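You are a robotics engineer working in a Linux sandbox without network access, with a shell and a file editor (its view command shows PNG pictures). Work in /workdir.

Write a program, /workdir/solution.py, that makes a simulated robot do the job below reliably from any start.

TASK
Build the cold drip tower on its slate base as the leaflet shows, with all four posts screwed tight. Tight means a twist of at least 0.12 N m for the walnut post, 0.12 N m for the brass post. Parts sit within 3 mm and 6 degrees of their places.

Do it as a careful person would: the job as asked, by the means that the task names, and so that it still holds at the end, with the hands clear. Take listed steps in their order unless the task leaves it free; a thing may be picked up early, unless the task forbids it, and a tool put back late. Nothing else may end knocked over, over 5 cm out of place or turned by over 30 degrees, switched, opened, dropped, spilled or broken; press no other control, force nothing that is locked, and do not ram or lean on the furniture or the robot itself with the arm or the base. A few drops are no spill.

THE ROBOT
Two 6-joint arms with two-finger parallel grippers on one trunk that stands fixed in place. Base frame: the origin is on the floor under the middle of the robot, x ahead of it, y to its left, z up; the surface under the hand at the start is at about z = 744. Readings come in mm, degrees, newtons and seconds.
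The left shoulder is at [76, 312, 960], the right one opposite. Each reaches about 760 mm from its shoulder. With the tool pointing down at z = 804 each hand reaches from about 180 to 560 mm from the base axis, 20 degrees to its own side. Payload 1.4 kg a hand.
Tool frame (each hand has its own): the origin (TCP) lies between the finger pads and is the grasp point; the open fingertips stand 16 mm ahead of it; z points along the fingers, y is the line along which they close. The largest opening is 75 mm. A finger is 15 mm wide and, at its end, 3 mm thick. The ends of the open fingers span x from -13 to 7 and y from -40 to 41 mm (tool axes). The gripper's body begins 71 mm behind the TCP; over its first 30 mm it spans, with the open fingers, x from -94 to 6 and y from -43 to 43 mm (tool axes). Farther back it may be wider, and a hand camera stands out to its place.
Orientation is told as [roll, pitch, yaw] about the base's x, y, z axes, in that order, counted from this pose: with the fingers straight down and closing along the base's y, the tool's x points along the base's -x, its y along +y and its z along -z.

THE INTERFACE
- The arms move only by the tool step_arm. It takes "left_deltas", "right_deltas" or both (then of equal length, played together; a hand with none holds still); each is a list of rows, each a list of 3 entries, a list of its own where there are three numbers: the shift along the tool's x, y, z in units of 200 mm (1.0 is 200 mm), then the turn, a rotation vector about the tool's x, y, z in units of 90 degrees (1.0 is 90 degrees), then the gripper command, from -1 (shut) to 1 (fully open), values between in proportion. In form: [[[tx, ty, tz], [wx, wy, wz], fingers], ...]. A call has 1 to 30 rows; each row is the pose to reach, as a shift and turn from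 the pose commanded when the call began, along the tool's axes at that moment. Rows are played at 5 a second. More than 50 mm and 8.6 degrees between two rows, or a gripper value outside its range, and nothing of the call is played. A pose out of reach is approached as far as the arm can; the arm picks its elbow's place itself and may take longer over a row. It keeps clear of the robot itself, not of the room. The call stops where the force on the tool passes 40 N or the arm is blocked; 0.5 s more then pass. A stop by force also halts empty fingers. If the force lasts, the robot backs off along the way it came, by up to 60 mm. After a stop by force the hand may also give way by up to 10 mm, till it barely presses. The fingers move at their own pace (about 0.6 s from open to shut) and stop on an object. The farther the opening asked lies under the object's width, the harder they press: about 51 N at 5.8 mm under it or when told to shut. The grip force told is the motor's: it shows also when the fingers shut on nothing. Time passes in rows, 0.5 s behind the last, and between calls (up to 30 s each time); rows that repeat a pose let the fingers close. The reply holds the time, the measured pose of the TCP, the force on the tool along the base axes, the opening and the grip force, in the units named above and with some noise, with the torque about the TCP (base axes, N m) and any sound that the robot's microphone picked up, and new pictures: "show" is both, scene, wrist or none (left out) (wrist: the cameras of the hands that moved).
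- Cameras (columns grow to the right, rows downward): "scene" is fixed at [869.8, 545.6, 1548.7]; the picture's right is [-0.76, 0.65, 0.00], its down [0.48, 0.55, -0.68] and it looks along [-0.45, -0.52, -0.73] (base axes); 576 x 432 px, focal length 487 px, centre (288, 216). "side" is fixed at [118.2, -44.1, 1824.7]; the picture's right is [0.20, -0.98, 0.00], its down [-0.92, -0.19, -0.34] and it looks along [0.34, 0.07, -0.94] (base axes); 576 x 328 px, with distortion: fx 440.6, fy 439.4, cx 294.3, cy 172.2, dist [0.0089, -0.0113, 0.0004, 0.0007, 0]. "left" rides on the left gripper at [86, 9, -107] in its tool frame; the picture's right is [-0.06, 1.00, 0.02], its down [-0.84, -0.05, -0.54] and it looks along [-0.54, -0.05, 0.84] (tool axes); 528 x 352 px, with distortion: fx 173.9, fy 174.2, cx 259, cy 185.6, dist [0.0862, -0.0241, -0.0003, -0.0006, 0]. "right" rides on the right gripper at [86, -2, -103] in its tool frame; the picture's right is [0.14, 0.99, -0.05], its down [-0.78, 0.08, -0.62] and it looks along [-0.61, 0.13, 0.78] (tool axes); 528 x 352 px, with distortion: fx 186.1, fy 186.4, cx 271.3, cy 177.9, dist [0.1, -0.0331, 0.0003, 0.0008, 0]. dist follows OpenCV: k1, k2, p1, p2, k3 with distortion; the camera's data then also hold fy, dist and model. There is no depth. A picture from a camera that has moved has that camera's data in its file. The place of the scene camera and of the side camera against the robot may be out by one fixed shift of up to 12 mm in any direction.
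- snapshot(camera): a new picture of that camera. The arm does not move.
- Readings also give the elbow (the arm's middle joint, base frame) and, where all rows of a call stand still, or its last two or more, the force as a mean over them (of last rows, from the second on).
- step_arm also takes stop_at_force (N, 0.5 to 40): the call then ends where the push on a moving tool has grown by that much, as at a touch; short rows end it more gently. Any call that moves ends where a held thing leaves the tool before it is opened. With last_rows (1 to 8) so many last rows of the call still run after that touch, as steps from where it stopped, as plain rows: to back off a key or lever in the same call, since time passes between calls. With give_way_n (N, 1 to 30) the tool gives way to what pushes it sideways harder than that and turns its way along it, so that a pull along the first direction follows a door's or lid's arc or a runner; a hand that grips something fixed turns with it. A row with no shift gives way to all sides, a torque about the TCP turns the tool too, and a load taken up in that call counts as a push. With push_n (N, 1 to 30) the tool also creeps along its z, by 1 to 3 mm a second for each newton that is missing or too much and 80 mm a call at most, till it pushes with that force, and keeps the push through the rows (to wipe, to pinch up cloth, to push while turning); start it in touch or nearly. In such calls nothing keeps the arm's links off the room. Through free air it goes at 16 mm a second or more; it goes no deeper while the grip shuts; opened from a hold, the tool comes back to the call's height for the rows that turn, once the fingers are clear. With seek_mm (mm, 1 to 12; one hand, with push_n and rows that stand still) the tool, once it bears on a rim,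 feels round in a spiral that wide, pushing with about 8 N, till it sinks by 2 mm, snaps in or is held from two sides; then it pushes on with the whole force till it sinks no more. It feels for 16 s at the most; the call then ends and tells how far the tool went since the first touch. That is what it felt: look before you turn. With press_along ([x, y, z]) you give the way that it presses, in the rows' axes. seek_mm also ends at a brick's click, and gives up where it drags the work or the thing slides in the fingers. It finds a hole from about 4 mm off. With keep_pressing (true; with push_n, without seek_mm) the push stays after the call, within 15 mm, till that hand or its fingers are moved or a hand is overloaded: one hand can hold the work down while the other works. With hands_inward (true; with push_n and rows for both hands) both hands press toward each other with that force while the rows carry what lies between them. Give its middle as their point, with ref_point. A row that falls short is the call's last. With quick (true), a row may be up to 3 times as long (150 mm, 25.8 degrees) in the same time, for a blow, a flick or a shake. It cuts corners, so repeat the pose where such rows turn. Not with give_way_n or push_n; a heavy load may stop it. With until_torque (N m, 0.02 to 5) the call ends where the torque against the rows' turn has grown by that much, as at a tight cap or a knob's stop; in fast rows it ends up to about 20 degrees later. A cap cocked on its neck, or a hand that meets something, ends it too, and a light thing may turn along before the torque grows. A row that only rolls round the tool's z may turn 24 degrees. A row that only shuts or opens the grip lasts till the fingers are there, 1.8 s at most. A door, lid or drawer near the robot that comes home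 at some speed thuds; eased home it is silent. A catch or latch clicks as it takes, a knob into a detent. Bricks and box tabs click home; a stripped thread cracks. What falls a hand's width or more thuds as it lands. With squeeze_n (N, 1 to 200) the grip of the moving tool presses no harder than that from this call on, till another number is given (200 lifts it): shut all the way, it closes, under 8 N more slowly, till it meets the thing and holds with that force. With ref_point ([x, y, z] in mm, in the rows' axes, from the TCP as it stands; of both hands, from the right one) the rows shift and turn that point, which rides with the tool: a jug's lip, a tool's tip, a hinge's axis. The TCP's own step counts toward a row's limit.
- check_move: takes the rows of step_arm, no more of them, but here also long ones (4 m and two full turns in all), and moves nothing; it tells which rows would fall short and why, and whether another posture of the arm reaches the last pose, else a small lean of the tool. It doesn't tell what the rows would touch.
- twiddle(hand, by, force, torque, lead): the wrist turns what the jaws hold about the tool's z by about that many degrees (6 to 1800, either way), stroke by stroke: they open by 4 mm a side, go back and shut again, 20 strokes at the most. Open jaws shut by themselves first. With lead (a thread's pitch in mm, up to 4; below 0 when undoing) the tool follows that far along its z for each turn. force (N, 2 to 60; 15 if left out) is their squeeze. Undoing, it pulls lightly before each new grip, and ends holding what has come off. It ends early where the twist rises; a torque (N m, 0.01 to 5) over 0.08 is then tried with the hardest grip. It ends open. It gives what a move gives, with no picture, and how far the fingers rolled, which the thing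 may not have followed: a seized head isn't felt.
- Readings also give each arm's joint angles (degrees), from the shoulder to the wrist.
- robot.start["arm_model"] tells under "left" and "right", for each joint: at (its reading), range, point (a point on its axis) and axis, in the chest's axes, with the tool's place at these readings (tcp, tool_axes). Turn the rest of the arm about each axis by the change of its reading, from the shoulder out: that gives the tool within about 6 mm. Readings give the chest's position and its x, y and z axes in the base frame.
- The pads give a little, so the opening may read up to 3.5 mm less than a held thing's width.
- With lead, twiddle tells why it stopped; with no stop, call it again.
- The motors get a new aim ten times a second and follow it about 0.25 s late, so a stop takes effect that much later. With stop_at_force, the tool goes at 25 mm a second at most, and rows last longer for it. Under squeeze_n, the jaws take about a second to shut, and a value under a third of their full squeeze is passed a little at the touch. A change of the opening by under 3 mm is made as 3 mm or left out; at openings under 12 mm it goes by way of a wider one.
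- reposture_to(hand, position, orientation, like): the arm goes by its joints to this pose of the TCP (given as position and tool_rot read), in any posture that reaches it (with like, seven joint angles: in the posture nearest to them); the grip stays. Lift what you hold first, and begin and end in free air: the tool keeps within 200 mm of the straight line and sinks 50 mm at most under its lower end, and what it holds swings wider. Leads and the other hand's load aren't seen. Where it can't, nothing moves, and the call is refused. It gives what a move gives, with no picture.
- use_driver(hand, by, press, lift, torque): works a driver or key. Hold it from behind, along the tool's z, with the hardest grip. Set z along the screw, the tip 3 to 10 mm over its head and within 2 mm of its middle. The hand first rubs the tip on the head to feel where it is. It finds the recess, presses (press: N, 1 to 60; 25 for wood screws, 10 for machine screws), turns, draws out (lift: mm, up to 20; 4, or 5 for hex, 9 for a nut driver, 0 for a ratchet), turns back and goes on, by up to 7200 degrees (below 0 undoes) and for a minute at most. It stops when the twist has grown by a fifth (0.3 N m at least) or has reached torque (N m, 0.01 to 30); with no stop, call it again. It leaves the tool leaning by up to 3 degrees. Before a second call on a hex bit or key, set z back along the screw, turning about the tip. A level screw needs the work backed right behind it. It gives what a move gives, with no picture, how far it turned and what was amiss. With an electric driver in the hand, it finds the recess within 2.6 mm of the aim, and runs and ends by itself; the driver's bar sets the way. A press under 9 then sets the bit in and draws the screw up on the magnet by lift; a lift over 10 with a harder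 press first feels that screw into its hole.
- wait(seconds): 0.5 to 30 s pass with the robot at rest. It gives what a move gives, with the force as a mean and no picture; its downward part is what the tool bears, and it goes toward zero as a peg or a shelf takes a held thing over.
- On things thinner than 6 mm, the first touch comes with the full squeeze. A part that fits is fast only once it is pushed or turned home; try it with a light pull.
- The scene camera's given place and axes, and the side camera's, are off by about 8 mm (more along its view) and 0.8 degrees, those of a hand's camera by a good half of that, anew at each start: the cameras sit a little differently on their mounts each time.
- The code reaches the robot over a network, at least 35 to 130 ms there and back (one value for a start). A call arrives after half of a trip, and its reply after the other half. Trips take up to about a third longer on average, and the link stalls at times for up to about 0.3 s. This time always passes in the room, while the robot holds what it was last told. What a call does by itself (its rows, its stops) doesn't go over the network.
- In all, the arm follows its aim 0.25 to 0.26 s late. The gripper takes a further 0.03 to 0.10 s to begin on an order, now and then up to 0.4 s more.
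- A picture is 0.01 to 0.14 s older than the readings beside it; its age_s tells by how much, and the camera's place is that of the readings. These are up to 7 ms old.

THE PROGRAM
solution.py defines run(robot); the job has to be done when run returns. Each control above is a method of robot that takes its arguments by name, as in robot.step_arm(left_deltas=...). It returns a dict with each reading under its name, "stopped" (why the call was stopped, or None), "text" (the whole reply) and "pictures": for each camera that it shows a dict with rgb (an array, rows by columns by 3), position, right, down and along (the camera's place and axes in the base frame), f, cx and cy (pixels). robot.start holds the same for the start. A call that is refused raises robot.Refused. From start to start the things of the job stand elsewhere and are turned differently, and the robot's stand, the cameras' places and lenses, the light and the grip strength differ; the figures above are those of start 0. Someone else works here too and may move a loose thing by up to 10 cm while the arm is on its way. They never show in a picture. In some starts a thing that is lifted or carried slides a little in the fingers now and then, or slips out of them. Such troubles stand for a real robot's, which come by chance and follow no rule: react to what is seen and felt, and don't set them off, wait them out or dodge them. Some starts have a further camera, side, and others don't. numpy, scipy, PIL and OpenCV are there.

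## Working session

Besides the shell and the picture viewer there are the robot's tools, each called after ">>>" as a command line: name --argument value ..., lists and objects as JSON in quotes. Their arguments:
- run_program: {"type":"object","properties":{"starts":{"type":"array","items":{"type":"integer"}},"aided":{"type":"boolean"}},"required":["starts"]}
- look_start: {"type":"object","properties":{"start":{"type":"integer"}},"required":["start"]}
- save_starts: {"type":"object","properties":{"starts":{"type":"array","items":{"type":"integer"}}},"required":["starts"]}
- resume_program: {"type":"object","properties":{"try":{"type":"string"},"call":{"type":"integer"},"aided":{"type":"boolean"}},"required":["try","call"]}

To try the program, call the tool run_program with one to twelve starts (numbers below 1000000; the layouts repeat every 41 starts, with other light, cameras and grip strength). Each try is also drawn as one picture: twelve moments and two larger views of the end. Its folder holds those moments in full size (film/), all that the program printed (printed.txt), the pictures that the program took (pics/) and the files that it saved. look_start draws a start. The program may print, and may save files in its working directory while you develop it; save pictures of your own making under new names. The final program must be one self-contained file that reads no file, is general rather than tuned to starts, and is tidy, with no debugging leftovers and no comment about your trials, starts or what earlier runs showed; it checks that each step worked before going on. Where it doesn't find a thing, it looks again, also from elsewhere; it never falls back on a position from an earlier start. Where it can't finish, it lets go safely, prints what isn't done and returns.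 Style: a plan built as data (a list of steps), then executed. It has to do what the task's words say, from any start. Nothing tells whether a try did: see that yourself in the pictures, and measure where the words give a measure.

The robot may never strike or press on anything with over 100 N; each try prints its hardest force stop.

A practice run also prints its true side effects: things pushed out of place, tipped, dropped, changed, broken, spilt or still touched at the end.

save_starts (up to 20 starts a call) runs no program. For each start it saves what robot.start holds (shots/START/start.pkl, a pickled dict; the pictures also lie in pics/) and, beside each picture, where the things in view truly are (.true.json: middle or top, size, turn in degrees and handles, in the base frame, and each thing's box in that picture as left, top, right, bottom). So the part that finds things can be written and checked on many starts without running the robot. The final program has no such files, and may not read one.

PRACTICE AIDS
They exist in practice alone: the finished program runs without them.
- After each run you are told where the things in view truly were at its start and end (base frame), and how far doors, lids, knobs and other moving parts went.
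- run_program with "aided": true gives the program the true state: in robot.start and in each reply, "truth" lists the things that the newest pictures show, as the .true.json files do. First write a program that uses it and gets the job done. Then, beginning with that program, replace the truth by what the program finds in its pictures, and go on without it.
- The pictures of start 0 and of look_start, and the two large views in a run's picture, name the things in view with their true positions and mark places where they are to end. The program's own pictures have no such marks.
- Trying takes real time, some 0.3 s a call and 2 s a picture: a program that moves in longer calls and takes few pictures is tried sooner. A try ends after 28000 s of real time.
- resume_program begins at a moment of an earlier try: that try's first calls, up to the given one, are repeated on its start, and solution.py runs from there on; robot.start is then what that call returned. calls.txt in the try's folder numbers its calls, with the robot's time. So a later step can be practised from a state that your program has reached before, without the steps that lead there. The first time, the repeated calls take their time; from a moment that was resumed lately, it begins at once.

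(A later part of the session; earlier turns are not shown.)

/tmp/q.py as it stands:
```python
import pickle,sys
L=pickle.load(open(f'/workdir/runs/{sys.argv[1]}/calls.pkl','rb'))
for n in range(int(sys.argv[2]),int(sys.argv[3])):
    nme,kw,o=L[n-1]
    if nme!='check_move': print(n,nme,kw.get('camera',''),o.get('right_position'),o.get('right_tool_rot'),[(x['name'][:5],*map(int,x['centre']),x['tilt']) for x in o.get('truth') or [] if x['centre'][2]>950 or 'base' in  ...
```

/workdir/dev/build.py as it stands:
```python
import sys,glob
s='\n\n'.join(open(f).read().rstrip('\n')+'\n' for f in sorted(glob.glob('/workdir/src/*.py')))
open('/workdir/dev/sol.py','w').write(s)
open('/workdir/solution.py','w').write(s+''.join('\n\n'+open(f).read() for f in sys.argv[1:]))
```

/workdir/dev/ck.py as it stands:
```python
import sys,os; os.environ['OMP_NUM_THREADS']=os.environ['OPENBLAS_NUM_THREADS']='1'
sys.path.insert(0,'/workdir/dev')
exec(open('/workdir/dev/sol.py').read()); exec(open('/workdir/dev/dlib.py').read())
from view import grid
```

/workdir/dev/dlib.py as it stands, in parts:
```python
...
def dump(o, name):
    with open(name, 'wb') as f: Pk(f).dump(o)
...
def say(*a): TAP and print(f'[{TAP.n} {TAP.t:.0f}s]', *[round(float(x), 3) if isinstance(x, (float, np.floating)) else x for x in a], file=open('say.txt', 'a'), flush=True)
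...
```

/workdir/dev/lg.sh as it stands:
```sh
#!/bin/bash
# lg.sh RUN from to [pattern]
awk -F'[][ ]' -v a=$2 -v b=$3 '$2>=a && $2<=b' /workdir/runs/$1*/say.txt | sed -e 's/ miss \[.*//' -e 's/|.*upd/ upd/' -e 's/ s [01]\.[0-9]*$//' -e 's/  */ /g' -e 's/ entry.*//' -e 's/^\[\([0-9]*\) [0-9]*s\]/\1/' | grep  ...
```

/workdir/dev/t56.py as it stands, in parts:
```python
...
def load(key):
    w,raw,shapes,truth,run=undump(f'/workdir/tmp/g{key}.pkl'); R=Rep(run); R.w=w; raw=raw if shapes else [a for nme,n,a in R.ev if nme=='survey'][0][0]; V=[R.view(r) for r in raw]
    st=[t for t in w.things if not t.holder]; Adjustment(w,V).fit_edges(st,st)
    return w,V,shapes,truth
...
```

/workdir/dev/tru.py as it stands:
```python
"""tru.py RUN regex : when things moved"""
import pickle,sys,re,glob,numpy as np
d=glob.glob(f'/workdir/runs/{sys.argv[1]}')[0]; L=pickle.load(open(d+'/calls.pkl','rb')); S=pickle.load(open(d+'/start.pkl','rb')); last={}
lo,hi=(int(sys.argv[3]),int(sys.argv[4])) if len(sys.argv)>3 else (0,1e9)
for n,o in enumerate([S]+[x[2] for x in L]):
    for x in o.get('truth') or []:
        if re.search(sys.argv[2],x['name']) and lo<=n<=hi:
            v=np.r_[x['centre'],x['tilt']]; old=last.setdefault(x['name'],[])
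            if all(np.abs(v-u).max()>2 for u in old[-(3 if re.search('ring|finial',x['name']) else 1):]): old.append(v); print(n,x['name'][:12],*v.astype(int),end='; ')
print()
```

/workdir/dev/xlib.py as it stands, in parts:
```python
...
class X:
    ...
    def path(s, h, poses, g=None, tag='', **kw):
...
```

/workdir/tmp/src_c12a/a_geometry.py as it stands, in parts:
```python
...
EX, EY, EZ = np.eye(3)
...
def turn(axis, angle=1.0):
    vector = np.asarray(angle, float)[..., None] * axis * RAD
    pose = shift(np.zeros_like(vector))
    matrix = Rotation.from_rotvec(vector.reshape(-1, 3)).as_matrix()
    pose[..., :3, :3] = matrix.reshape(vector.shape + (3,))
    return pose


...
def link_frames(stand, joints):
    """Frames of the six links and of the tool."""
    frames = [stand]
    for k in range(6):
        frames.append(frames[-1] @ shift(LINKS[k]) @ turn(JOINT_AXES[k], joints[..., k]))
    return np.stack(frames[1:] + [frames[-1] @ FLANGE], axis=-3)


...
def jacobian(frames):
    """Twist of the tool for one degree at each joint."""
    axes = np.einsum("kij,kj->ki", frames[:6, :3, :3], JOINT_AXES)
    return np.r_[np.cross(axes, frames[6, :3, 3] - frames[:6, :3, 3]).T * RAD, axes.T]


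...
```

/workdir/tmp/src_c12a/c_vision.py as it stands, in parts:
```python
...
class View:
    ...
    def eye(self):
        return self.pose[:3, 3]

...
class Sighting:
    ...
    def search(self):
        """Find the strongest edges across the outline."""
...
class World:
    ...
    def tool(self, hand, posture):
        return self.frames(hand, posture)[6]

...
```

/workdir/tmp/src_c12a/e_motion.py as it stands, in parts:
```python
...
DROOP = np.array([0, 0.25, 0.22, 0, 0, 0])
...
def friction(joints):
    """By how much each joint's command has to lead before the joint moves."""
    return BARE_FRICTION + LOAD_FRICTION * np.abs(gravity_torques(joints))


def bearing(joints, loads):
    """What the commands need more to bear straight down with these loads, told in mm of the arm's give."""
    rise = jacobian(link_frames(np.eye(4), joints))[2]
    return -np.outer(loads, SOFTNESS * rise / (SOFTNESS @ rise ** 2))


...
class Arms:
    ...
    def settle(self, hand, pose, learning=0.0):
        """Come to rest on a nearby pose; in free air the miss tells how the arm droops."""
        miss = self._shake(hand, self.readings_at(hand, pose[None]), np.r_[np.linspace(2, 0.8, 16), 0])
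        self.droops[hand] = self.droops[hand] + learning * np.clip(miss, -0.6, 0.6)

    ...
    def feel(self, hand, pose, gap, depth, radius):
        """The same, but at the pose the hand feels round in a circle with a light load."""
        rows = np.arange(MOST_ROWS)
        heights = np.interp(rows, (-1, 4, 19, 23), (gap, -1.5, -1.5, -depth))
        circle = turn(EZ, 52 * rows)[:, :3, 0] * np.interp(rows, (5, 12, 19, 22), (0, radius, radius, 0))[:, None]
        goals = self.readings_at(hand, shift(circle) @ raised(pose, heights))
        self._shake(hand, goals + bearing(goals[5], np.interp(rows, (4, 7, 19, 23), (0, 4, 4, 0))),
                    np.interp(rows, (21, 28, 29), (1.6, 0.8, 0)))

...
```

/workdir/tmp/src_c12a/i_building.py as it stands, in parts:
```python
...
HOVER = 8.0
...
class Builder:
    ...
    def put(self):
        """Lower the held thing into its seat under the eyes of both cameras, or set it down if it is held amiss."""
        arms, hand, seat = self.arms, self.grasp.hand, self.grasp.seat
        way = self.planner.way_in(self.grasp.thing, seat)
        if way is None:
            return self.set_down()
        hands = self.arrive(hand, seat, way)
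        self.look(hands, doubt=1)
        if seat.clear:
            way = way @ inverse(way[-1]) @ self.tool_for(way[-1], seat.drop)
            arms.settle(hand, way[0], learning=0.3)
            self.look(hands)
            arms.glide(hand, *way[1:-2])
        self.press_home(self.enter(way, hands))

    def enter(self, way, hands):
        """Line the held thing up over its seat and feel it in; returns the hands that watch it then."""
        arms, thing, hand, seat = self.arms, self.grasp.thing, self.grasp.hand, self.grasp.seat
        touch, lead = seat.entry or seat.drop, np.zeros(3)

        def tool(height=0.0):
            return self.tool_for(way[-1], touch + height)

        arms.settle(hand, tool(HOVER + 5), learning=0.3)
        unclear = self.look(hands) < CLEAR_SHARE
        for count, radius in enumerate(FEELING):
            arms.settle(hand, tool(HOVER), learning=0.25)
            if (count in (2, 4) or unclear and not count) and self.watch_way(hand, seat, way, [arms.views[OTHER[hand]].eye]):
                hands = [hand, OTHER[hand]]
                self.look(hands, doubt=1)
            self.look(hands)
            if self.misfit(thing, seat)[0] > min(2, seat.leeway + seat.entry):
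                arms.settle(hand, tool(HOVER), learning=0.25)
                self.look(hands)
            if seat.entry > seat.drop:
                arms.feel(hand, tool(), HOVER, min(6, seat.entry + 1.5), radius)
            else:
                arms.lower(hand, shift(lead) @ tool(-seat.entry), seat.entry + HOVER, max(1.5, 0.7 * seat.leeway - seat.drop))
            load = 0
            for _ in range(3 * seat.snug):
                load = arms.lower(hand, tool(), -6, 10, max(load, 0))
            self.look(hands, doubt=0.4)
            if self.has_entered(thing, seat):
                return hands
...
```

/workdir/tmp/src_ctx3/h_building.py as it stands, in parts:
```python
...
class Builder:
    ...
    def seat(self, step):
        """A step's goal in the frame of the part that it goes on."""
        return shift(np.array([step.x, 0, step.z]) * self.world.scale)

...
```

```bash
cd /workdir && sed -i '$d' dev/t72.py && sed -i '$d' dev/t73.py && python3 /tmp/q.py 026_start284 1600 1620 | cut -c1-200; grep -n "STEP blue" -A60 runs/026_start284/say.txt | sed -e 's/ miss \[.*//' -e 's/|.*upd/ upd/' | cut -c1-150 | sed -n 20,36p
```

```text
1600 snapshot right None None [('slate', 455, -42, 749, 0), ('short', 454, -42, 973, 0), ('black', 455, -42, 993, 6)]
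1601 snapshot left None None [('slate', 455, -42, 749, 0), ('short', 454, -42, 973, 0), ('black', 455, -42, 993, 6)]
1603 step_arm  [452.8, -38.5, 999.2] [-2.2, -38.4, 39.2] [('slate', 455, -42, 749, 0), ('short', 454, -42, 973, 0), ('black', 454, -42, 982, 2)]
1604 snapshot right None None [('slate', 455, -42, 749, 0), ('short', 454, -42, 973, 0), ('black', 454, -42, 982, 2)]
1605 snapshot left None None [('slate', 455, -42, 749, 0), ('short', 454, -42, 973, 0), ('black', 454, -42, 982, 2)]
1607 step_arm  [453.0, -38.8, 999.2] [-2.2, -38.4, 39.1] [('slate', 455, -42, 749, 0), ('short', 454, -42, 973, 0), ('black', 454, -42, 979, 0)]
1609 step_arm  [426.8, -59.0, 1042.4] [-2.3, -38.2, 39.5] [('slate', 455, -42, 749, 0), ('short', 454, -42, 973, 0), ('black', 454, -42, 979, 0)]
1610 snapshot right None None [('slate', 455, -42, 749, 0), ('short', 454, -42, 973, 0), ('black', 454, -42, 979, 0)]
1611 snapshot left None None [('slate', 455, -42, 749, 0), ('short', 454, -42, 973, 0), ('black', 454, -42, 979, 0)]
1613 step_arm  [257.6, -464.3, 999.7] [-2.9, -0.2, -29.4] [('slate', 455, -42, 749, 0), ('short', 454, -42, 973, 0), ('black', 454, -42, 979, 0)]
1615 step_arm  [259.0, -463.1, 999.0] [-2.8, -0.2, -29.1] [('slate', 455, -42, 749, 0), ('short', 454, -42, 973, 0), ('black', 454, -42, 979, 0)]
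1617 step_arm  [259.0, -463.1, 999.0] [-2.8, -0.2, -29.1] [('slate', 455, -42, 749, 0), ('short', 454, -42, 973, 0), ('black', 454, -42, 979, 0)]
1618 snapshot left None None [('slate', 455, -42, 749, 0), ('short', 454, -42, 973, 0), ('black', 454, -42, 979, 0)]
884-[1644 2210s]  obs lr blue_glass=0.67 seat_ring=0.80  upd [ 0.2  0.  -0.4  0.3 -0.7 -0.2] s 1.017
885-[1646 2216s]  settle l [-2.9  1.7 -7.7  1.   1.1  0. ]
886-[1648 2216s]  obs lr blue_glass=0.65 seat_ring=0.79  upd [-0.  -0.2 -0.1  0.2  0.3 -0.2] s 1.017
887-[1650 2221s]  settle l [-1.8  1.5 -4.3  0.6  0.8  0.1]
888-[1652 2221s]  obs lr blue_glass=0.62 seat_ring=0.78  upd [ 0.1 -0.1 -0.2  0.1  0.2 -0.1] s 1.017
889-[1652 2221s]   MISFIT blue_glass held [-3.3  1.7 18.4] askew 1.2 entry 14.2
890-[1654 2227s]  settle l [-2.3  0.8 -5.4  0.6  0.7 -0.1]
891-[1656 2227s]  obs lr blue_glass=0.61 seat_ring=0.70  upd [ 0.  -0.  -0.1  0.   0.1 -0. ] s 1.017
892-[1658 2235s]  feel l 6 1.0 [ 0.   1.9 -4.5  0.5  0.5  0.3] 53.6
893-[1660 2235s]  obs lr blue_glass=0.62 seat_ring=0.61  upd [ 0.1  0.4  0.6 -0.5 -0.4  0.3] s 1.016
894-[1660 2235s]   MISFIT blue_glass held [-0.   0.4  2.9] askew 0.7 entry 14.2
895-[1662 2240s]  lower l 2.9 2 [-0.5  0.1 -0.2  0.  -0.  -0.1] 53.2
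896-[1664 2240s]  obs lr blue_glass=0.67 seat_ring=0.55  upd [-0.3  0.1 -0.4  0.1  0.1 -0.1] s 1.016
897-[1664 2240s]   MISFIT blue_glass held [-0.1  1.   0.5] askew 0.1 entry 14.2
898-[1668 2246s]  follow l 10 [ 0.  -0.3 -0.6 -0.1  0.1 -0.1] tz 0.08
899-[1670 2246s]  obs lr blue_glass=0.68  upd [-0.1  0.8 -0.1 -0.1  0.4 -0. ] s 1.016
900-[1670 2246s]   MISFIT blue_glass free [-0.   0.8  0.2] askew 0.4 entry 14.2
```

```bash
cd /workdir && python3 dev/build.py && cat > dev/t74.py <<'E'
"""droop with load: reading - command after settles"""
from ck import *
import collections
D=collections.defaultdict(list)
for d in sorted(glob.glob('/workdir/runs/02[346]*')):
    E=pickle.load(open(d+'/events.pkl','rb')); txt=open(d+'/say.txt').read(); P={}
    for name,n,x in E:
        if name=='track':
            for h,_,ps in x[0]:
                for hh,p in ps.items(): P[p[0],hh[0]]=p
    for blk in txt.split('] STEP ')[1:]:
        st=blk.split('\n')[0]; g=[int(x) for x in re.findall(r"\[(\d+) \d+s\]\s+grip \w 0 \{'sq",blk)]; f=[int(x) for x in re.findall(r"\[(\d+) \d+s\]\s+(?:feel|lower)",blk)]
        S=[(int(a),b) for a,b in re.findall(r'\[(\d+) \d+s\]\s+settle (\w)',blk) if (int(a),b) in P]
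        for gi in g:
            fi=[x for x in f if x>gi]
            if not fi or any(gi<x<fi[0] for x in g): continue
            a=[s for s in S if s[0]<gi][-1:]+[s for s in S if gi<s[0]<fi[0]][:2]
            if len(a)==3: D[st.split()[-2]+st.split()[-1] if st.split()[-1] in('glass','post') else st.split()[-1]].append([P[s][1]-P[s][3] for s in a]+[bearing(P[a[1]][1],[1])[0]])
pickle.dump(dict(D),open('/workdir/tmp/droop.pkl','wb'))
for k,v in D.items():
    v=np.array(v); b=v[:,3]; W=1/friction(np.array([0,20,10,0,0,0.]))**2
    l=[((v[:,i]-DROOP)*b*W).sum(1)/(b*b*W).sum(1) for i in (0,1,2)]
    print(f'{k:12s}',len(v),v[:,1].mean(0),v[:,2].mean(0),v[:,2].std(0),'load',np.mean(l,1),np.std(l,1))
print(b.mean(0), np.concatenate(list(D.values()))[:,0].mean(0))
E
cd dev && python3 t74.py
```

```text
coaster      33 [ 0.    0.28  0.24 -0.04 -0.04 -0.01] [ 0.01  0.24  0.53 -0.2  -0.01 -0.02] [0.07 0.22 0.64 0.3  0.08 0.07] load [-0.22  0.54  1.75] [1.29 2.06 2.76]
walnutpost   57 [ 0.01  0.32  0.43  0.04  0.01 -0.02] [-0.01  0.37  0.37  0.06  0.01 -0.02] [0.07 0.21 0.29 0.2  0.09 0.09] load [-0.37  2.01  1.92] [0.89 1.98 1.5 ]
server       33 [ 0.02  0.43  0.41  0.2  -0.06 -0.  ] [ 0.01  0.46  0.45  0.21 -0.05 -0.04] [0.08 0.17 0.31 0.26 0.18 0.11] load [0.09 3.14 3.58] [1.02 1.28 1.46]
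deck         58 [ 0.04  0.43  0.46  0.14 -0.04  0.02] [ 0.04  0.4   0.52  0.1  -0.01  0.01] [0.09 0.26 0.41 0.26 0.24 0.12] load [-0.05  3.68  3.69] [1.39 2.03 1.98]
brasspost    56 [ 0.    0.5   0.51  0.39 -0.   -0.01] [-0.01  0.53  0.47  0.43  0.02 -0.01] [0.08 0.24 0.37 0.27 0.12 0.1 ] load [-0.04  5.21  5.3 ] [0.83 2.03 1.8 ]
ring         56 [-0.01  0.26  0.3   0.05  0.01 -0.02] [-0.01  0.31  0.29  0.05  0.01 -0.03] [0.1  0.19 0.37 0.22 0.14 0.12] load [-0.34  1.02  1.16] [1.09 1.29 1.17]
amberglass   23 [ 0.01  0.4   0.66  0.02 -0.04 -0.02] [ 0.02  0.34  0.74 -0.02 -0.08 -0.01] [0.1  0.3  0.58 0.37 0.22 0.1 ] load [0.34 4.32 4.37] [1.02 2.83 1.89]
filter       23 [0.   0.16 0.44 0.   0.06 0.01] [-0.01  0.17  0.6  -0.09  0.05 -0.01] [0.1  0.28 0.48 0.27 0.11 0.11] load [-0.28  1.31  2.04] [0.93 1.79 1.49]
spreader     37 [ 0.02  0.28  0.4   0.12 -0.05 -0.01] [ 0.01  0.29  0.41  0.12 -0.05  0.02] [0.12 0.22 0.37 0.2  0.14 0.11] load [-0.49  1.97  2.04] [1.26 1.39 1.31]
blueglass    26 [ 0.02  0.44  0.63  0.49 -0.03 -0.  ] [ 0.02  0.45  0.45  0.57 -0.03  0.03] [0.12 0.27 0.5  0.26 0.14 0.13] load [-0.44  6.05  5.49] [1.06 2.05 1.79]
nozzle       27 [ 0.05  0.27  0.41  0.45 -0.06 -0.02] [ 0.04  0.3   0.48  0.22 -0.02  0.01] [0.11 0.31 0.5  0.28 0.14 0.09] load [-0.53  4.44  3.16] [1.26 1.59 1.54]
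cover        26 [0.03 0.27 0.53 0.16 0.03 0.  ] [ 0.02  0.29  0.44  0.24  0.02 -0.  ] [0.1  0.24 0.47 0.32 0.2  0.14] load [-0.45  3.09  3.17] [1.35 1.34 1.33]
finial       62 [-0.01  0.32  0.41  0.23 -0.01 -0.04] [-0.01  0.34  0.36  0.27 -0.03 -0.06] [0.1  0.22 0.33 0.24 0.28 0.13] load [-0.14  3.34  3.21] [1.02 1.49 1.55]
[ 0.    0.07  0.05  0.06 -0.    0.  ] [ 0.    0.17  0.27 -0.05 -0.01 -0.03]
```

```bash
cd /workdir/dev && sed -i 's/+\[bearing(P\[a\[1\]\]\[1\],\[1\])\[0\]\])/+[bearing(P[a[1]][1],[1])[0],P[a[1]][1]])/' t74.py && python3 t74.py >/dev/null && cat > t75.py <<'E'
from ck import *
D=pickle.load(open('/workdir/tmp/droop.pkl','rb'))
def res(v,a,b,prior):
    out=[]
    for m0,m1,m2,sag,q in v:
        d=DROOP+.2*np.clip(m0-DROOP,-.6,.6)+prior*sag; miss=m1-d; J=jacobian(link_frames(np.eye(4),q)); 
        load=np.clip(-(J[2]@miss)/-(J[2]@sag),-7,7)
        d=d+a*np.clip(miss,-.6,.6)+b*load*sag
        e=(J@(m2-d))[:3]/-(J[2]@sag); out.append(turn(EZ,-q[0])[:3,:3]@e)
    return np.array(out)
for a,b,p in ((.3,0,0),(.3,.3,0),(.3,.45,0),(.3,.6,0),(.15,.6,0),(.5,.3,0),(.3,.3,2),(.3,.4,2)):
    r=res(np.concatenate(list(D.values())),a,b,p); print(a,b,p,r.mean(0),np.sqrt((r**2).mean(0)),*[f'{k} {res(D[k],a,b,p).mean(0)[[0,2]]} {res(D[k],a,b,p).std(0)[0]:.2f}' for k in('blueglass','amberglass','brasspost','ring')])
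E
python3 t75.py
```

```text
0.3 0 0 [-1.02 -0.01 -1.97] [1.52 0.62 2.66] blueglass [-1.71 -2.9 ] 0.94 amberglass [-1.48 -2.59] 0.80 brasspost [-1.76 -3.32] 0.79 ring [-0.32 -1.04] 0.84
0.3 0.3 0 [-0.75 -0.01 -1.22] [1.3  0.6  2.04] blueglass [-1.31 -1.43] 0.92 amberglass [-1.12 -1.6 ] 0.79 brasspost [-1.24 -1.99] 0.78 ring [-0.21 -0.78] 0.79
0.3 0.45 0 [-0.61 -0.01 -0.85] [1.22 0.6  1.86] blueglass [-1.11 -0.7 ] 0.91 amberglass [-0.94 -1.1 ] 0.81 brasspost [-0.98 -1.32] 0.79 ring [-0.16 -0.64] 0.78
0.3 0.6 0 [-0.47 -0.01 -0.47] [1.16 0.59 1.81] blueglass [-0.91  0.03] 0.90 amberglass [-0.76 -0.61] 0.85 brasspost [-0.73 -0.66] 0.81 ring [-0.11 -0.51] 0.78
0.15 0.6 0 [-0.65 -0.   -0.82] [1.26 0.64 1.85] blueglass [-1.22 -0.67] 0.94 amberglass [-0.91 -0.99] 0.82 brasspost [-1.05 -1.3 ] 0.82 ring [-0.15 -0.59] 0.78
0.5 0.3 0 [-0.51 -0.02 -0.76] [1.17 0.57 1.85] blueglass [-0.89 -0.5 ] 0.88 amberglass [-0.92 -1.08] 0.86 brasspost [-0.81 -1.13] 0.78 ring [-0.15 -0.66] 0.79
0.3 0.3 2 [-0.39 -0.01 -0.37] [1.12 0.59 1.65] blueglass [-1.   -0.49] 0.91 amberglass [-0.76 -0.69] 0.79 brasspost [-0.87 -1.1 ] 0.77 ring [0.14 0.08] 0.77
0.3 0.4 2 [-0.38 -0.01 -0.31] [1.11 0.59 1.65] blueglass [-0.92 -0.18] 0.91 amberglass [-0.72 -0.55] 0.80 brasspost [-0.77 -0.85] 0.78 ring [ 0.1  -0.03] 0.76
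```

```bash
cd /workdir/dev && sed -i 's/def res(v,a,b,prior)/def res(v,a,b,c,prior=0)/; s/a\*np.clip(miss,-.6,.6)/a*np.clip(miss,-c,c)/; s/^for a,b,p in .*/for a,b,p in ((.3,0,.6),(.5,0,.6),(.7,0,.6),(.9,0,.6),(.6,0,1.2),(.75,0,1.2),(.9,0,1.2),(.75,0,2)):/' t75.py && python3 t75.py
```

```text
0.3 0 0.6 [-1.02 -0.01 -1.97] [1.52 0.62 2.66] blueglass [-1.71 -2.9 ] 0.94 amberglass [-1.48 -2.59] 0.80 brasspost [-1.76 -3.32] 0.79 ring [-0.32 -1.04] 0.84
0.5 0 0.6 [-0.79 -0.02 -1.51] [1.34 0.58 2.26] blueglass [-1.29 -1.96] 0.91 amberglass [-1.28 -2.07] 0.86 brasspost [-1.33 -2.46] 0.78 ring [-0.26 -0.93] 0.84
0.7 0 0.6 [-0.55 -0.03 -1.05] [1.21 0.58 1.98] blueglass [-0.87 -1.03] 0.89 amberglass [-1.08 -1.56] 0.94 brasspost [-0.9  -1.61] 0.80 ring [-0.19 -0.81] 0.86
0.9 0 0.6 [-0.32 -0.04 -0.59] [1.16 0.62 1.88] blueglass [-0.45 -0.1 ] 0.88 amberglass [-0.88 -1.05] 1.05 brasspost [-0.47 -0.75] 0.84 ring [-0.13 -0.69] 0.90
0.6 0 1.2 [-0.58 -0.02 -1.15] [1.21 0.58 1.99] blueglass [-0.86 -1.2 ] 0.85 amberglass [-0.91 -1.39] 0.74 brasspost [-0.97 -1.86] 0.73 ring [-0.13 -0.68] 0.79
0.75 0 1.2 [-0.39 -0.03 -0.77] [1.15 0.58 1.85] blueglass [-0.49 -0.43] 0.84 amberglass [-0.69 -0.9 ] 0.78 brasspost [-0.61 -1.17] 0.75 ring [-0.06 -0.55] 0.83
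0.9 0 1.2 [-0.19 -0.04 -0.39] [1.14 0.62 1.84] blueglass [-0.12  0.34] 0.84 amberglass [-0.47 -0.41] 0.84 brasspost [-0.25 -0.49] 0.79 ring [ 0.01 -0.41] 0.89
0.75 0 2 [-0.37 -0.03 -0.74] [1.14 0.58 1.84] blueglass [-0.49 -0.43] 0.84 amberglass [-0.58 -0.73] 0.76 brasspost [-0.61 -1.17] 0.75 ring [-0.06 -0.55] 0.83
```

```bash
cd /workdir && python3 - <<'E'
import sys; sys.path.insert(0,'/workdir/dev'); from sub import *
sub('e',"learning * np.clip(miss, -0.6, 0.6)","learning * np.clip(miss, -2 * learning, 2 * learning)")
sub('e',"(0, 4, 4, 0))),","(0, 5, 5, 0))),")
sub('i',"tool(HOVER + 5), learning=0.3)","tool(HOVER + 5), learning=0.75)")
sub('i',"min(6, seat.entry + 1.5)","min(7, seat.entry + 2)")
sub('i',"arms.settle(hand, way[0], learning=0.3)","arms.settle(hand, way[0], learning=0.4)")
E
bash dev/lg.sh 026_start269 2020 2062; python3 dev/tru.py 026_start269 'cover|blue' 1990 2147; bash dev/lg.sh 026_start283 1812 1829;  bash dev/lg.sh 026_start283 1915 1956
```

```text
2020 settle l [-1.5 -1.1 -1.9 0.3 0.5 0.1]
2022 obs lr brass_finial=0.74 brass_post=0.77 upd [ 0.2 0.2 -0.1 0. -1.7 -0. ]
2024 settle l [-1. -1.2 -1.6 0.2 0.4 -0.1]
2026 obs lr brass_finial=0.55 brass_post=0.72 upd [ 0.1 -0.1 -0.1 0.2 -0.7 -0.2]
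2026 MISFIT brass_finial held [-1.5 -0.6 17.2] askew 0.6
2028 feel l 6 1.0 [ 0.3 -0.9 -0.7 0.2 -0. 0. ] 17.9
2030 obs lr brass_finial=0.55 brass_post=0.80 upd [ -6.9 -0.4 7.7 -0. -15.5 -0.6]
2030 MISFIT brass_finial held [ 4.1 -10.3 4. ] askew 15.3
2032 settle l [-0.7 -1.5 -1.3 0.2 0.3 0. ]
2034 obs lr brass_finial=0.55 brass_post=0.69 upd [-0.1 0.4 -0. -0.1 -0.4 0.1]
2034 MISFIT brass_finial held [-0.1 -0.8 18.8] askew 0.1
2036 feel l 6 1.8 [ 0.9 2.4 3.6 0.4 -0.8 0.4] 17.9
2038 obs lr brass_finial=0.83 brass_post=0.74 upd [ 1.8 -0.4 -2.2 0.4 1.6 -0.2]
2038 MISFIT brass_finial held [-0. 5.2 9.9] askew 1.7
2040 settle l [-0.9 -0.8 0.8 -0. 0.1 0. ]
2042 travel r 2 [ 459. -23. 1048.] [-3.8 2.2 -0.2 0. 0.1 0.4]
2044 obs lr brass_finial=0.63 brass_post=0.68 upd [-0.1 0.4 -0.7 -0.1 -2. 0.1]
2046 obs lr brass_finial=0.61 brass_post=0.67 upd [-0.3 0.2 0.2 -0.1 -1.5 0.1]
2046 MISFIT brass_finial held [ 0. 0. 20.5] askew 3.5
2048 feel l 6 1.4 [ 2.8 5.9 6. 0.5 -1.4 1. ] 17.9
2050 obs lr brass_finial=0.77 brass_post=0.63 upd [ 0.8 -0.4 -0.7 0.4 1. -0.1]
2050 MISFIT brass_finial held [ 2.5 6.3 10.7] askew 1.2
2052 settle l [ 0.6 1.5 1.3 0.5 -0.5 0.3]
2054 obs lr brass_finial=0.67 brass_post=0.44 upd [-0.1 0.2 -0. -0.2 0.1 0.1]
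2054 MISFIT brass_finial held [ 1. 1.7 20.5] askew 0.8
2056 feel l 6 2.4 [ 2.6 6.8 4.9 0.7 -1. 1. ] 17.9
2058 obs lr brass_finial=0.77 brass_post=0.68 upd [ 0.4 -0.3 -0.3 0.3 1.1 -0.1]
2058 MISFIT brass_finial held [ 2.5 7.3 10.2] askew 1.6
2060 settle l [ 0.7 2.3 1.2 0.3 -0.4 0.2]
2062 travel r 2 [ 266. 130. 1067.] [-2. -1.1 -0.3 0. 0.2 0.2]
1990 blue water g 415 79 1025 0; 1990 walnut cover 415 79 1072 0; 2036 walnut cover 416 76 1072 0; 2048 blue water g 416 76 1025 2; 2048 walnut cover 415 73 1073 2; 2060 walnut cover 416 76 1072 0; 
1812 follow r 6 [-1.2 2.7 0. 0.1 0.2 0. ] tz -0.04
1814 settle r [-0.3 2.8 0.3 0.1 -0.1 -0.1]
1816 settle r [ 0.4 2.7 -0.2 0.2 -0.1 0.2]
1818 settle r [-1.4 1.1 1.3 -0.1 -0.1 -0.1]
1820 grip r 0 {'squeeze_n': 30.0} -> 15.2 29.2
1822 follow r 10 [-1. 2. -5. 0.4 0.8 -0. ] tz -0.02
1823 obs r drip_nozzle=0.68 upd [ 1.8 -0.5 -2.1 0.3 1.8 -0.3]
1825 travel l 1 [ 473. -6. 1031.] [ 1.9 -1. 0.5 -0.2 0.1 0.3]
1826 obs l blue_glass=0.73 upd [-0.6 -0.7 0.1 0.2 -0. -0. ]
1828 FAILED the right arm was stopped: stopped in row 6 (right hand): the held thing left the tool; the commanded pose is now the measured one in carry_out>bring>put>arri
1915 travel r 2 [ 264. -458. 1001.] [ 4. 2. 1.4 -0.2 -0.2 0.3]
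1915 SEEK ['drip nozzle'] None -> [('drip_nozzle', array([ 543., -468., 759.]), 93)]
1915 plan drip_nozzle [ 543. -468. 759.] lean 93 right tilt 66 grip 0 merit -20.3 
1917 travel r 1 [ 570. -455. 843.] [ 0.2 -5. 2.6 -0.2 -0.1 -0.6]
1918 obs r drip_nozzle=0.66 upd [ 0.1 0.4 -0.9 0.2 -0. -0. ]
1920 travel r 1 [ 576. -459. 844.] [-0.6 -1.2 0.7 -0. -0.3 0.2]
1923 travel r 1 [ 548. -484. 853.] [ 0.6 1.9 1.8 -0.2 -0.3 -0.2]
1926 travel r 1 [ 530. -428. 843.] [-0.2 -1.7 0.4 0.1 0.2 -0.1]
1927 ENDS drip_nozzle [np.float64(0.13), np.float64(0.34)] same
1927 plan drip_nozzle [ 540. -465. 763.] lean 96 right tilt 72 grip 0 merit -24.9 
1931 travel r 1 [ 563. -365. 813.] [-0.2 -0.1 -0.3 0.3 -0.1 -0.7]
1932 obs r drip_nozzle=0.63 upd [ 0.2 -0.9 -0.7 0.4 0.1 0.2]
1934 follow r 6 [ 0.3 3.5 2.1 0.1 -0.3 0.2] tz -0.07
1936 settle r [-0.5 -0.2 -2.2 0.1 0.2 0.2]
1937 obs r drip_nozzle=0.65 upd [ 0.6 -1.1 0.7 -0.3 -0.1 0.2]
1939 follow r 5 [-0.9 3.4 1.2 0.2 0.2 0.5] tz -0.1
1941 settle r [ 0.6 -0.6 1.8 -0.2 -0.2 0. ]
1943 settle r [ 0.4 1.9 3.2 -0.1 -0.5 0.2]
1945 settle r [ 3.5 0.3 2. -0.2 -0.7 0.2]
1947 settle r [ 2.1 0.9 1.3 0.1 -0.2 0.1]
1949 grip r 0 {'squeeze_n': 30.0} -> 15.2 29.3
1951 follow r 9 [ 0.9 1.5 -2.9 0. 0.1 0.2] tz -0.02
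1952 obs r drip_nozzle=0.70 upd [-2.3 2.7 5.7 -0.7 -3.4 1.9]
1954 FAILED the left arm was stopped: stopped in row 2 (right hand): the held thing left the tool; the commanded pose is now the measured one in carry_out>bring>put>arriv
```

```bash
cd /workdir && cat > /tmp/q.py <<'E'
import pickle,sys,re
L=pickle.load(open(f'/workdir/runs/{sys.argv[1]}/calls.pkl','rb')); last=None
for n in range(int(sys.argv[3]),int(sys.argv[4])):
    nme,kw,o=L[n-1]; t=[(x['name'][:7],*map(int,x['centre']),x['tilt']) for x in o.get('truth') or [] if re.search(sys.argv[2],x['name'])]
    if t and t!=last: print(n,nme,t); last=t
E
cp /tmp/q.py dev/tq.py; python3 dev/tq.py 026_start269 finial 2016 2080; bash dev/lg.sh 026_start269 2062 2085; cd runs/026_start269; python3 -c "
import cv2,numpy as np
I=[[cv2.imread(f'o{n}{h}.jpg') for h in 'lr'] for n in (2026,2030)]
cv2.imwrite('/workdir/tmp/a.png',cv2.resize(np.vstack([np.hstack(r) for r in I]),None,fx=.6,fy=.6,interpolation=cv2.INTER_AREA))"
```

```text
2016 step_arm [('brass f', 429, 132, 1028, 4), ('brass f', 263, 448, 770, 0)]
2020 step_arm [('brass f', 429, 128, 1025, 3), ('brass f', 263, 448, 770, 0)]
2024 step_arm [('brass f', 429, 127, 1021, 4), ('brass f', 263, 448, 770, 0)]
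2028 step_arm [('brass f', 431, 127, 1008, 4), ('brass f', 263, 448, 770, 0)]
2032 step_arm [('brass f', 428, 133, 1025, 20), ('brass f', 263, 448, 770, 0)]
2036 step_arm [('brass f', 429, 136, 1014, 20), ('brass f', 263, 448, 770, 0)]
2040 step_arm [('brass f', 429, 131, 1025, 18), ('brass f', 263, 448, 770, 0)]
2048 step_arm [('brass f', 432, 135, 1015, 22), ('brass f', 263, 448, 770, 0)]
2052 step_arm [('brass f', 430, 131, 1025, 21), ('brass f', 263, 448, 770, 0)]
2056 step_arm [('brass f', 432, 136, 1014, 21), ('brass f', 263, 448, 770, 0)]
2060 step_arm [('brass f', 430, 131, 1024, 20), ('brass f', 263, 448, 770, 0)]
2068 step_arm [('brass f', 429, 125, 1022, 4), ('brass f', 263, 448, 770, 0)]
2072 step_arm [('brass f', 430, 127, 1008, 3), ('brass f', 263, 448, 770, 0)]
2076 step_arm [('brass f', 431, 127, 1003, 2), ('brass f', 263, 448, 770, 0)]
2062 travel r 2 [ 266. 130. 1067.] [-2. -1.1 -0.3 0. 0.2 0.2]
2064 obs lr brass_finial=0.70 brass_post=0.78 upd [ 5.3 -0.2 -4.7 0.5 20.7 -1.4]
2066 obs lr brass_finial=0.72 brass_post=0.77 upd [ 0.2 -0.1 -0.1 0. 1.1 -0. ]
2066 MISFIT brass_finial held [-2.9 8.7 22.5] askew 21.9
2068 settle l [-2. -2.4 -0.6 -0. 0.1 -0.3]
2070 obs lr brass_finial=0.79 brass_post=0.79 upd [-0.5 0.2 0.3 -0.1 -0.1 0.1]
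2072 feel l 6 1.8 [ 0.4 0.9 0.8 0.3 -0.1 0.2] 17.9
2074 obs lr brass_finial=0.57 brass_post=0.85 upd [-0.2 -0.1 0.1 -0.1 -0.8 0.2]
2074 MISFIT brass_finial held [-0.3 0.4 5.8] askew 0.6
2076 lower l 5.8 2 [-0.2 -0.8 1. 0.1 -0.1 0. ] 17.9
2078 obs lr brass_finial=0.69 brass_post=0.85 upd [ 0.1 0. -0.1 0. 0.2 -0.1]
2078 MISFIT brass_finial held [ 0.1 -0.1 1. ] askew 0.3
2082 follow l 10 [-2.1 -2.4 -1. 0.4 0.2 -0.2] tz 0.09
2084 obs lr brass_finial=0.79 upd [-0. -0. 0.7 -0.2 -0.6 -0. ]
2084 MISFIT brass_finial free [-0. -0. 1.2] askew 0.6
2084 DONE first finial 149 s
2084 STEP second finial
2084 plan brass_finial [266. 449. 761.] lean 1 left tilt 54 grip 0 merit -22.0 
```

View /workdir/tmp/a.png

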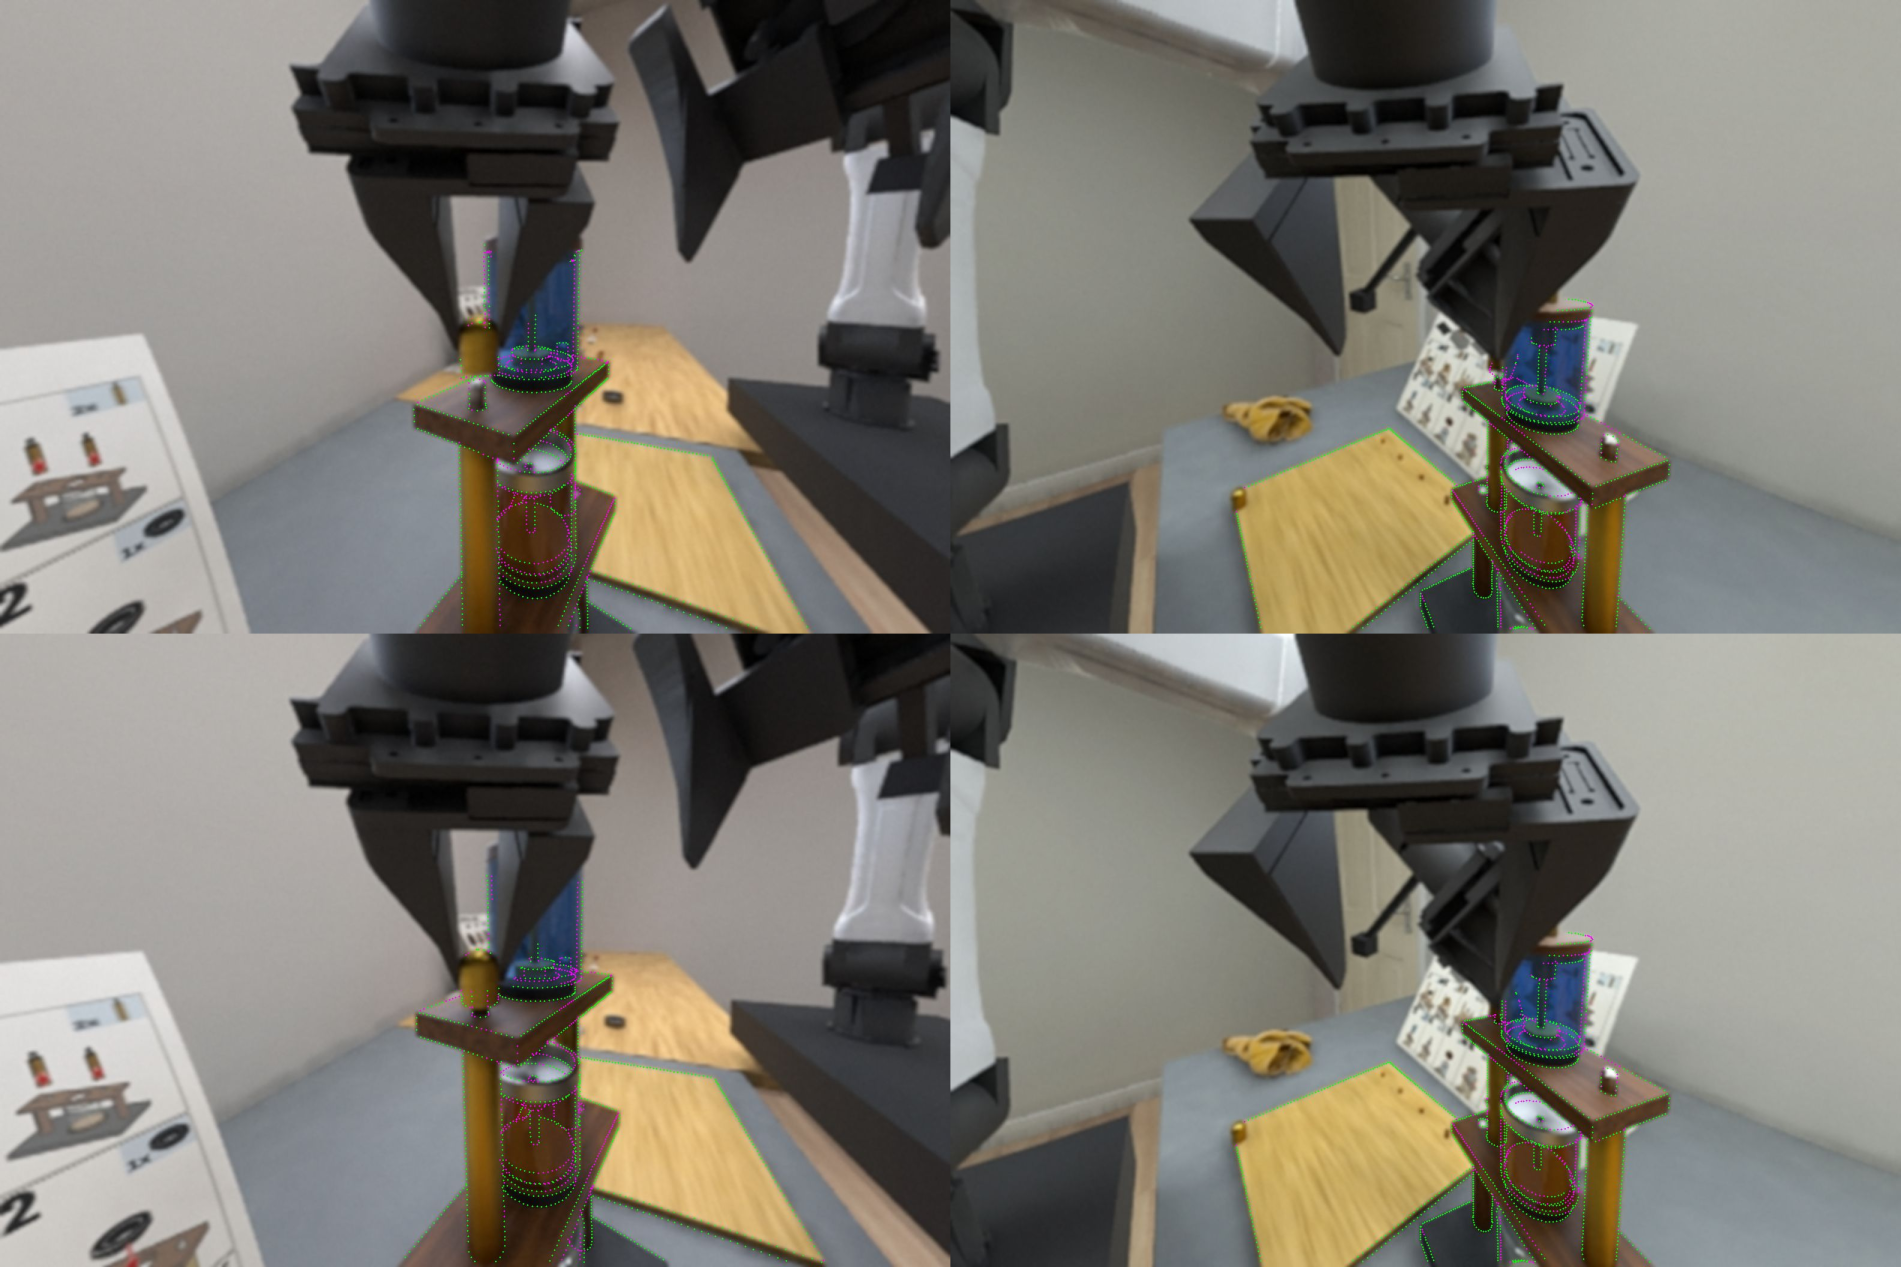

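```bash
cd /workdir && grep -n "^def \|^class \|    def " src/c_vision.py src/d_finding.py | cut -c1-150; sed -n '/^def shown_shares/,$p' src/c_vision.py
```

```text
src/c_vision.py:11:class Posture:
src/c_vision.py:19:def error_terms(joints, command):
src/c_vision.py:26:def posture_of(hand, reply, command):
src/c_vision.py:41:class View:
src/c_vision.py:44:    def __init__(self, hand, picture, postures):
src/c_vision.py:59:    def eye(self):
src/c_vision.py:62:    def project(self, points):
src/c_vision.py:75:    def rays(self, pixels):
src/c_vision.py:81:    def lookup(self, image, pixels):
src/c_vision.py:85:    def sees(self, points):
src/c_vision.py:89:    def colours(self, pixels):
src/c_vision.py:94:    def mask_gripper(self, tool, margin):
src/c_vision.py:101:    def trace(self, samples):
src/c_vision.py:117:def agreement(offsets, strengths, moved, width):
src/c_vision.py:122:class Sighting:
src/c_vision.py:128:    def __init__(self, view, samples, spacing, origin, links, covariance, least_reach):
src/c_vision.py:147:    def search(self):
src/c_vision.py:167:    def _matches(self, moved, width):
src/c_vision.py:170:    def equations(self, width):
src/c_vision.py:182:    def follow(self, step):
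src/c_vision.py:201:class Thing:
src/c_vision.py:217:class Seat:
src/c_vision.py:233:class World:
src/c_vision.py:241:    def __init__(self, start):
src/c_vision.py:264:    def table(self):
src/c_vision.py:267:    def _new_slot(self, spread, axes=np.eye(4)):
src/c_vision.py:273:    def loosen(self, slot, spread, axes=np.eye(4)):
src/c_vision.py:280:    def add(self, shape, pose, spread):
src/c_vision.py:284:    def reset(self, thing, pose, spread, axes=np.eye(4), holder=None, parent=None):
src/c_vision.py:291:    def familiarity(self, hand, joints):
src/c_vision.py:294:    def _fade(self, slot, kept, spread):
src/c_vision.py:299:    def drift(self, things, postures):
src/c_vision.py:314:    def offsets(self, hand, joints, terms):
src/c_vision.py:318:    def true_joints(self, hand, posture):
src/c_vision.py:321:    def frames(self, hand, posture):
src/c_vision.py:324:    def tool(self, hand, posture):
src/c_vision.py:327:    def carrier(self, thing, postures=None):
src/c_vision.py:333:    def pose_of(self, thing, postures=None):
src/c_vision.py:336:    def goal(self, seat):
src/c_vision.py:343:    def solids(self, shape, pose):
src/c_vision.py:346:    def aim(self, view, margin=2):
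src/c_vision.py:352:    def outline(self, shape, poses, eye, stride):
src/c_vision.py:360:    def behind_other_arm(self, view, points):
src/c_vision.py:370:class Adjustment:
src/c_vision.py:375:    def __init__(self, world, views):
src/c_vision.py:390:    def undo(self):
src/c_vision.py:394:    def _slack_slot(self, posture):
src/c_vision.py:398:    def tool_links(self, hand, posture):
src/c_vision.py:408:    def rider_links(self, tool, pose, slot):
src/c_vision.py:414:    def thing_links(self, thing, postures):
src/c_vision.py:420:    def mount_links(self, view):
src/c_vision.py:425:    def solve(self, terms):
src/c_vision.py:436:    def apply(self, step):
src/c_vision.py:455:    def _sighting(self, view, samples, spacing, origin, links, scaled, least_reach):
src/c_vision.py:464:    def _finger_sightings(self, view, least_reach):
src/c_vision.py:471:    def _thing_sightings(self, view, things, least_reach):
src/c_vision.py:495:    def _guess(self, sightings):
src/c_vision.py:515:    def fit_edges(self, things, steady=(), fingers=False, rounds=2):
src/c_vision.py:536:    def fit_features(self, matches):
src/c_vision.py:555:def match_features(world, views):
src/c_vision.py:579:def fit_mount(world, views):
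src/d_finding.py:11:def at_height(spots, z):
src/d_finding.py:15:def on_map(raster, points):
src/d_finding.py:20:def opened(mask, width):
src/d_finding.py:26:def depth_within(mask):
src/d_finding.py:30:def in_batches(function, rows):
src/d_finding.py:34:def tint(rgb):
src/d_finding.py:39:def likeness(tints, colour):
src/d_finding.py:48:def table_grey(views, height):
src/d_finding.py:61:def triangulate(matches):
src/d_finding.py:72:def edge_maps(view):
src/d_finding.py:85:class Finder:
src/d_finding.py:90:    def __init__(self, world, views):
src/d_finding.py:99:    def nearness(view, points):
src/d_finding.py:102:    def raster(self, colour, height):
src/d_finding.py:118:    def colour_scores(self, shape, poses):
src/d_finding.py:128:    def ground_scores(self, shape, middles):
src/d_finding.py:141:    def _outline(self, shape, way):
src/d_finding.py:154:    def _strengths(self, view, pixels, across, spread):
src/d_finding.py:162:    def edge_scores(self, shape, poses, spread):
src/d_finding.py:181:    def _climb(self, shape, poses, freedom):
src/d_finding.py:194:    def _apart(self, shape, poses, others):
src/d_finding.py:207:    def search(self, shape, attitude, levels, others, where=None):
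src/d_finding.py:248:    def grope(self, thing, spread, axes):
src/d_finding.py:257:    def find(self, shape, least_score, where=None):
src/d_finding.py:272:    def map_table(self):
src/d_finding.py:287:def lying_attitude(shape, scale):
src/d_finding.py:291:def find_base(finder, rough_height):
src/d_finding.py:304:def seat_on_supports(world, things):
src/d_finding.py:321:def find_parts(finder, shapes, where=None):
src/d_finding.py:334:def find_base_again(finder):
src/d_finding.py:346:def shown_shares(sightings, leniency=0.15):
src/d_finding.py:359:def tell_ends(world, views, thing):
src/d_finding.py:371:def unsettle(world, views, thing):
src/d_finding.py:382:def track(world, views, things, wanted, least_share):
src/d_finding.py:408:def find_clutter(world, points):
src/d_finding.py:417:def survey(world, views, shapes):
```

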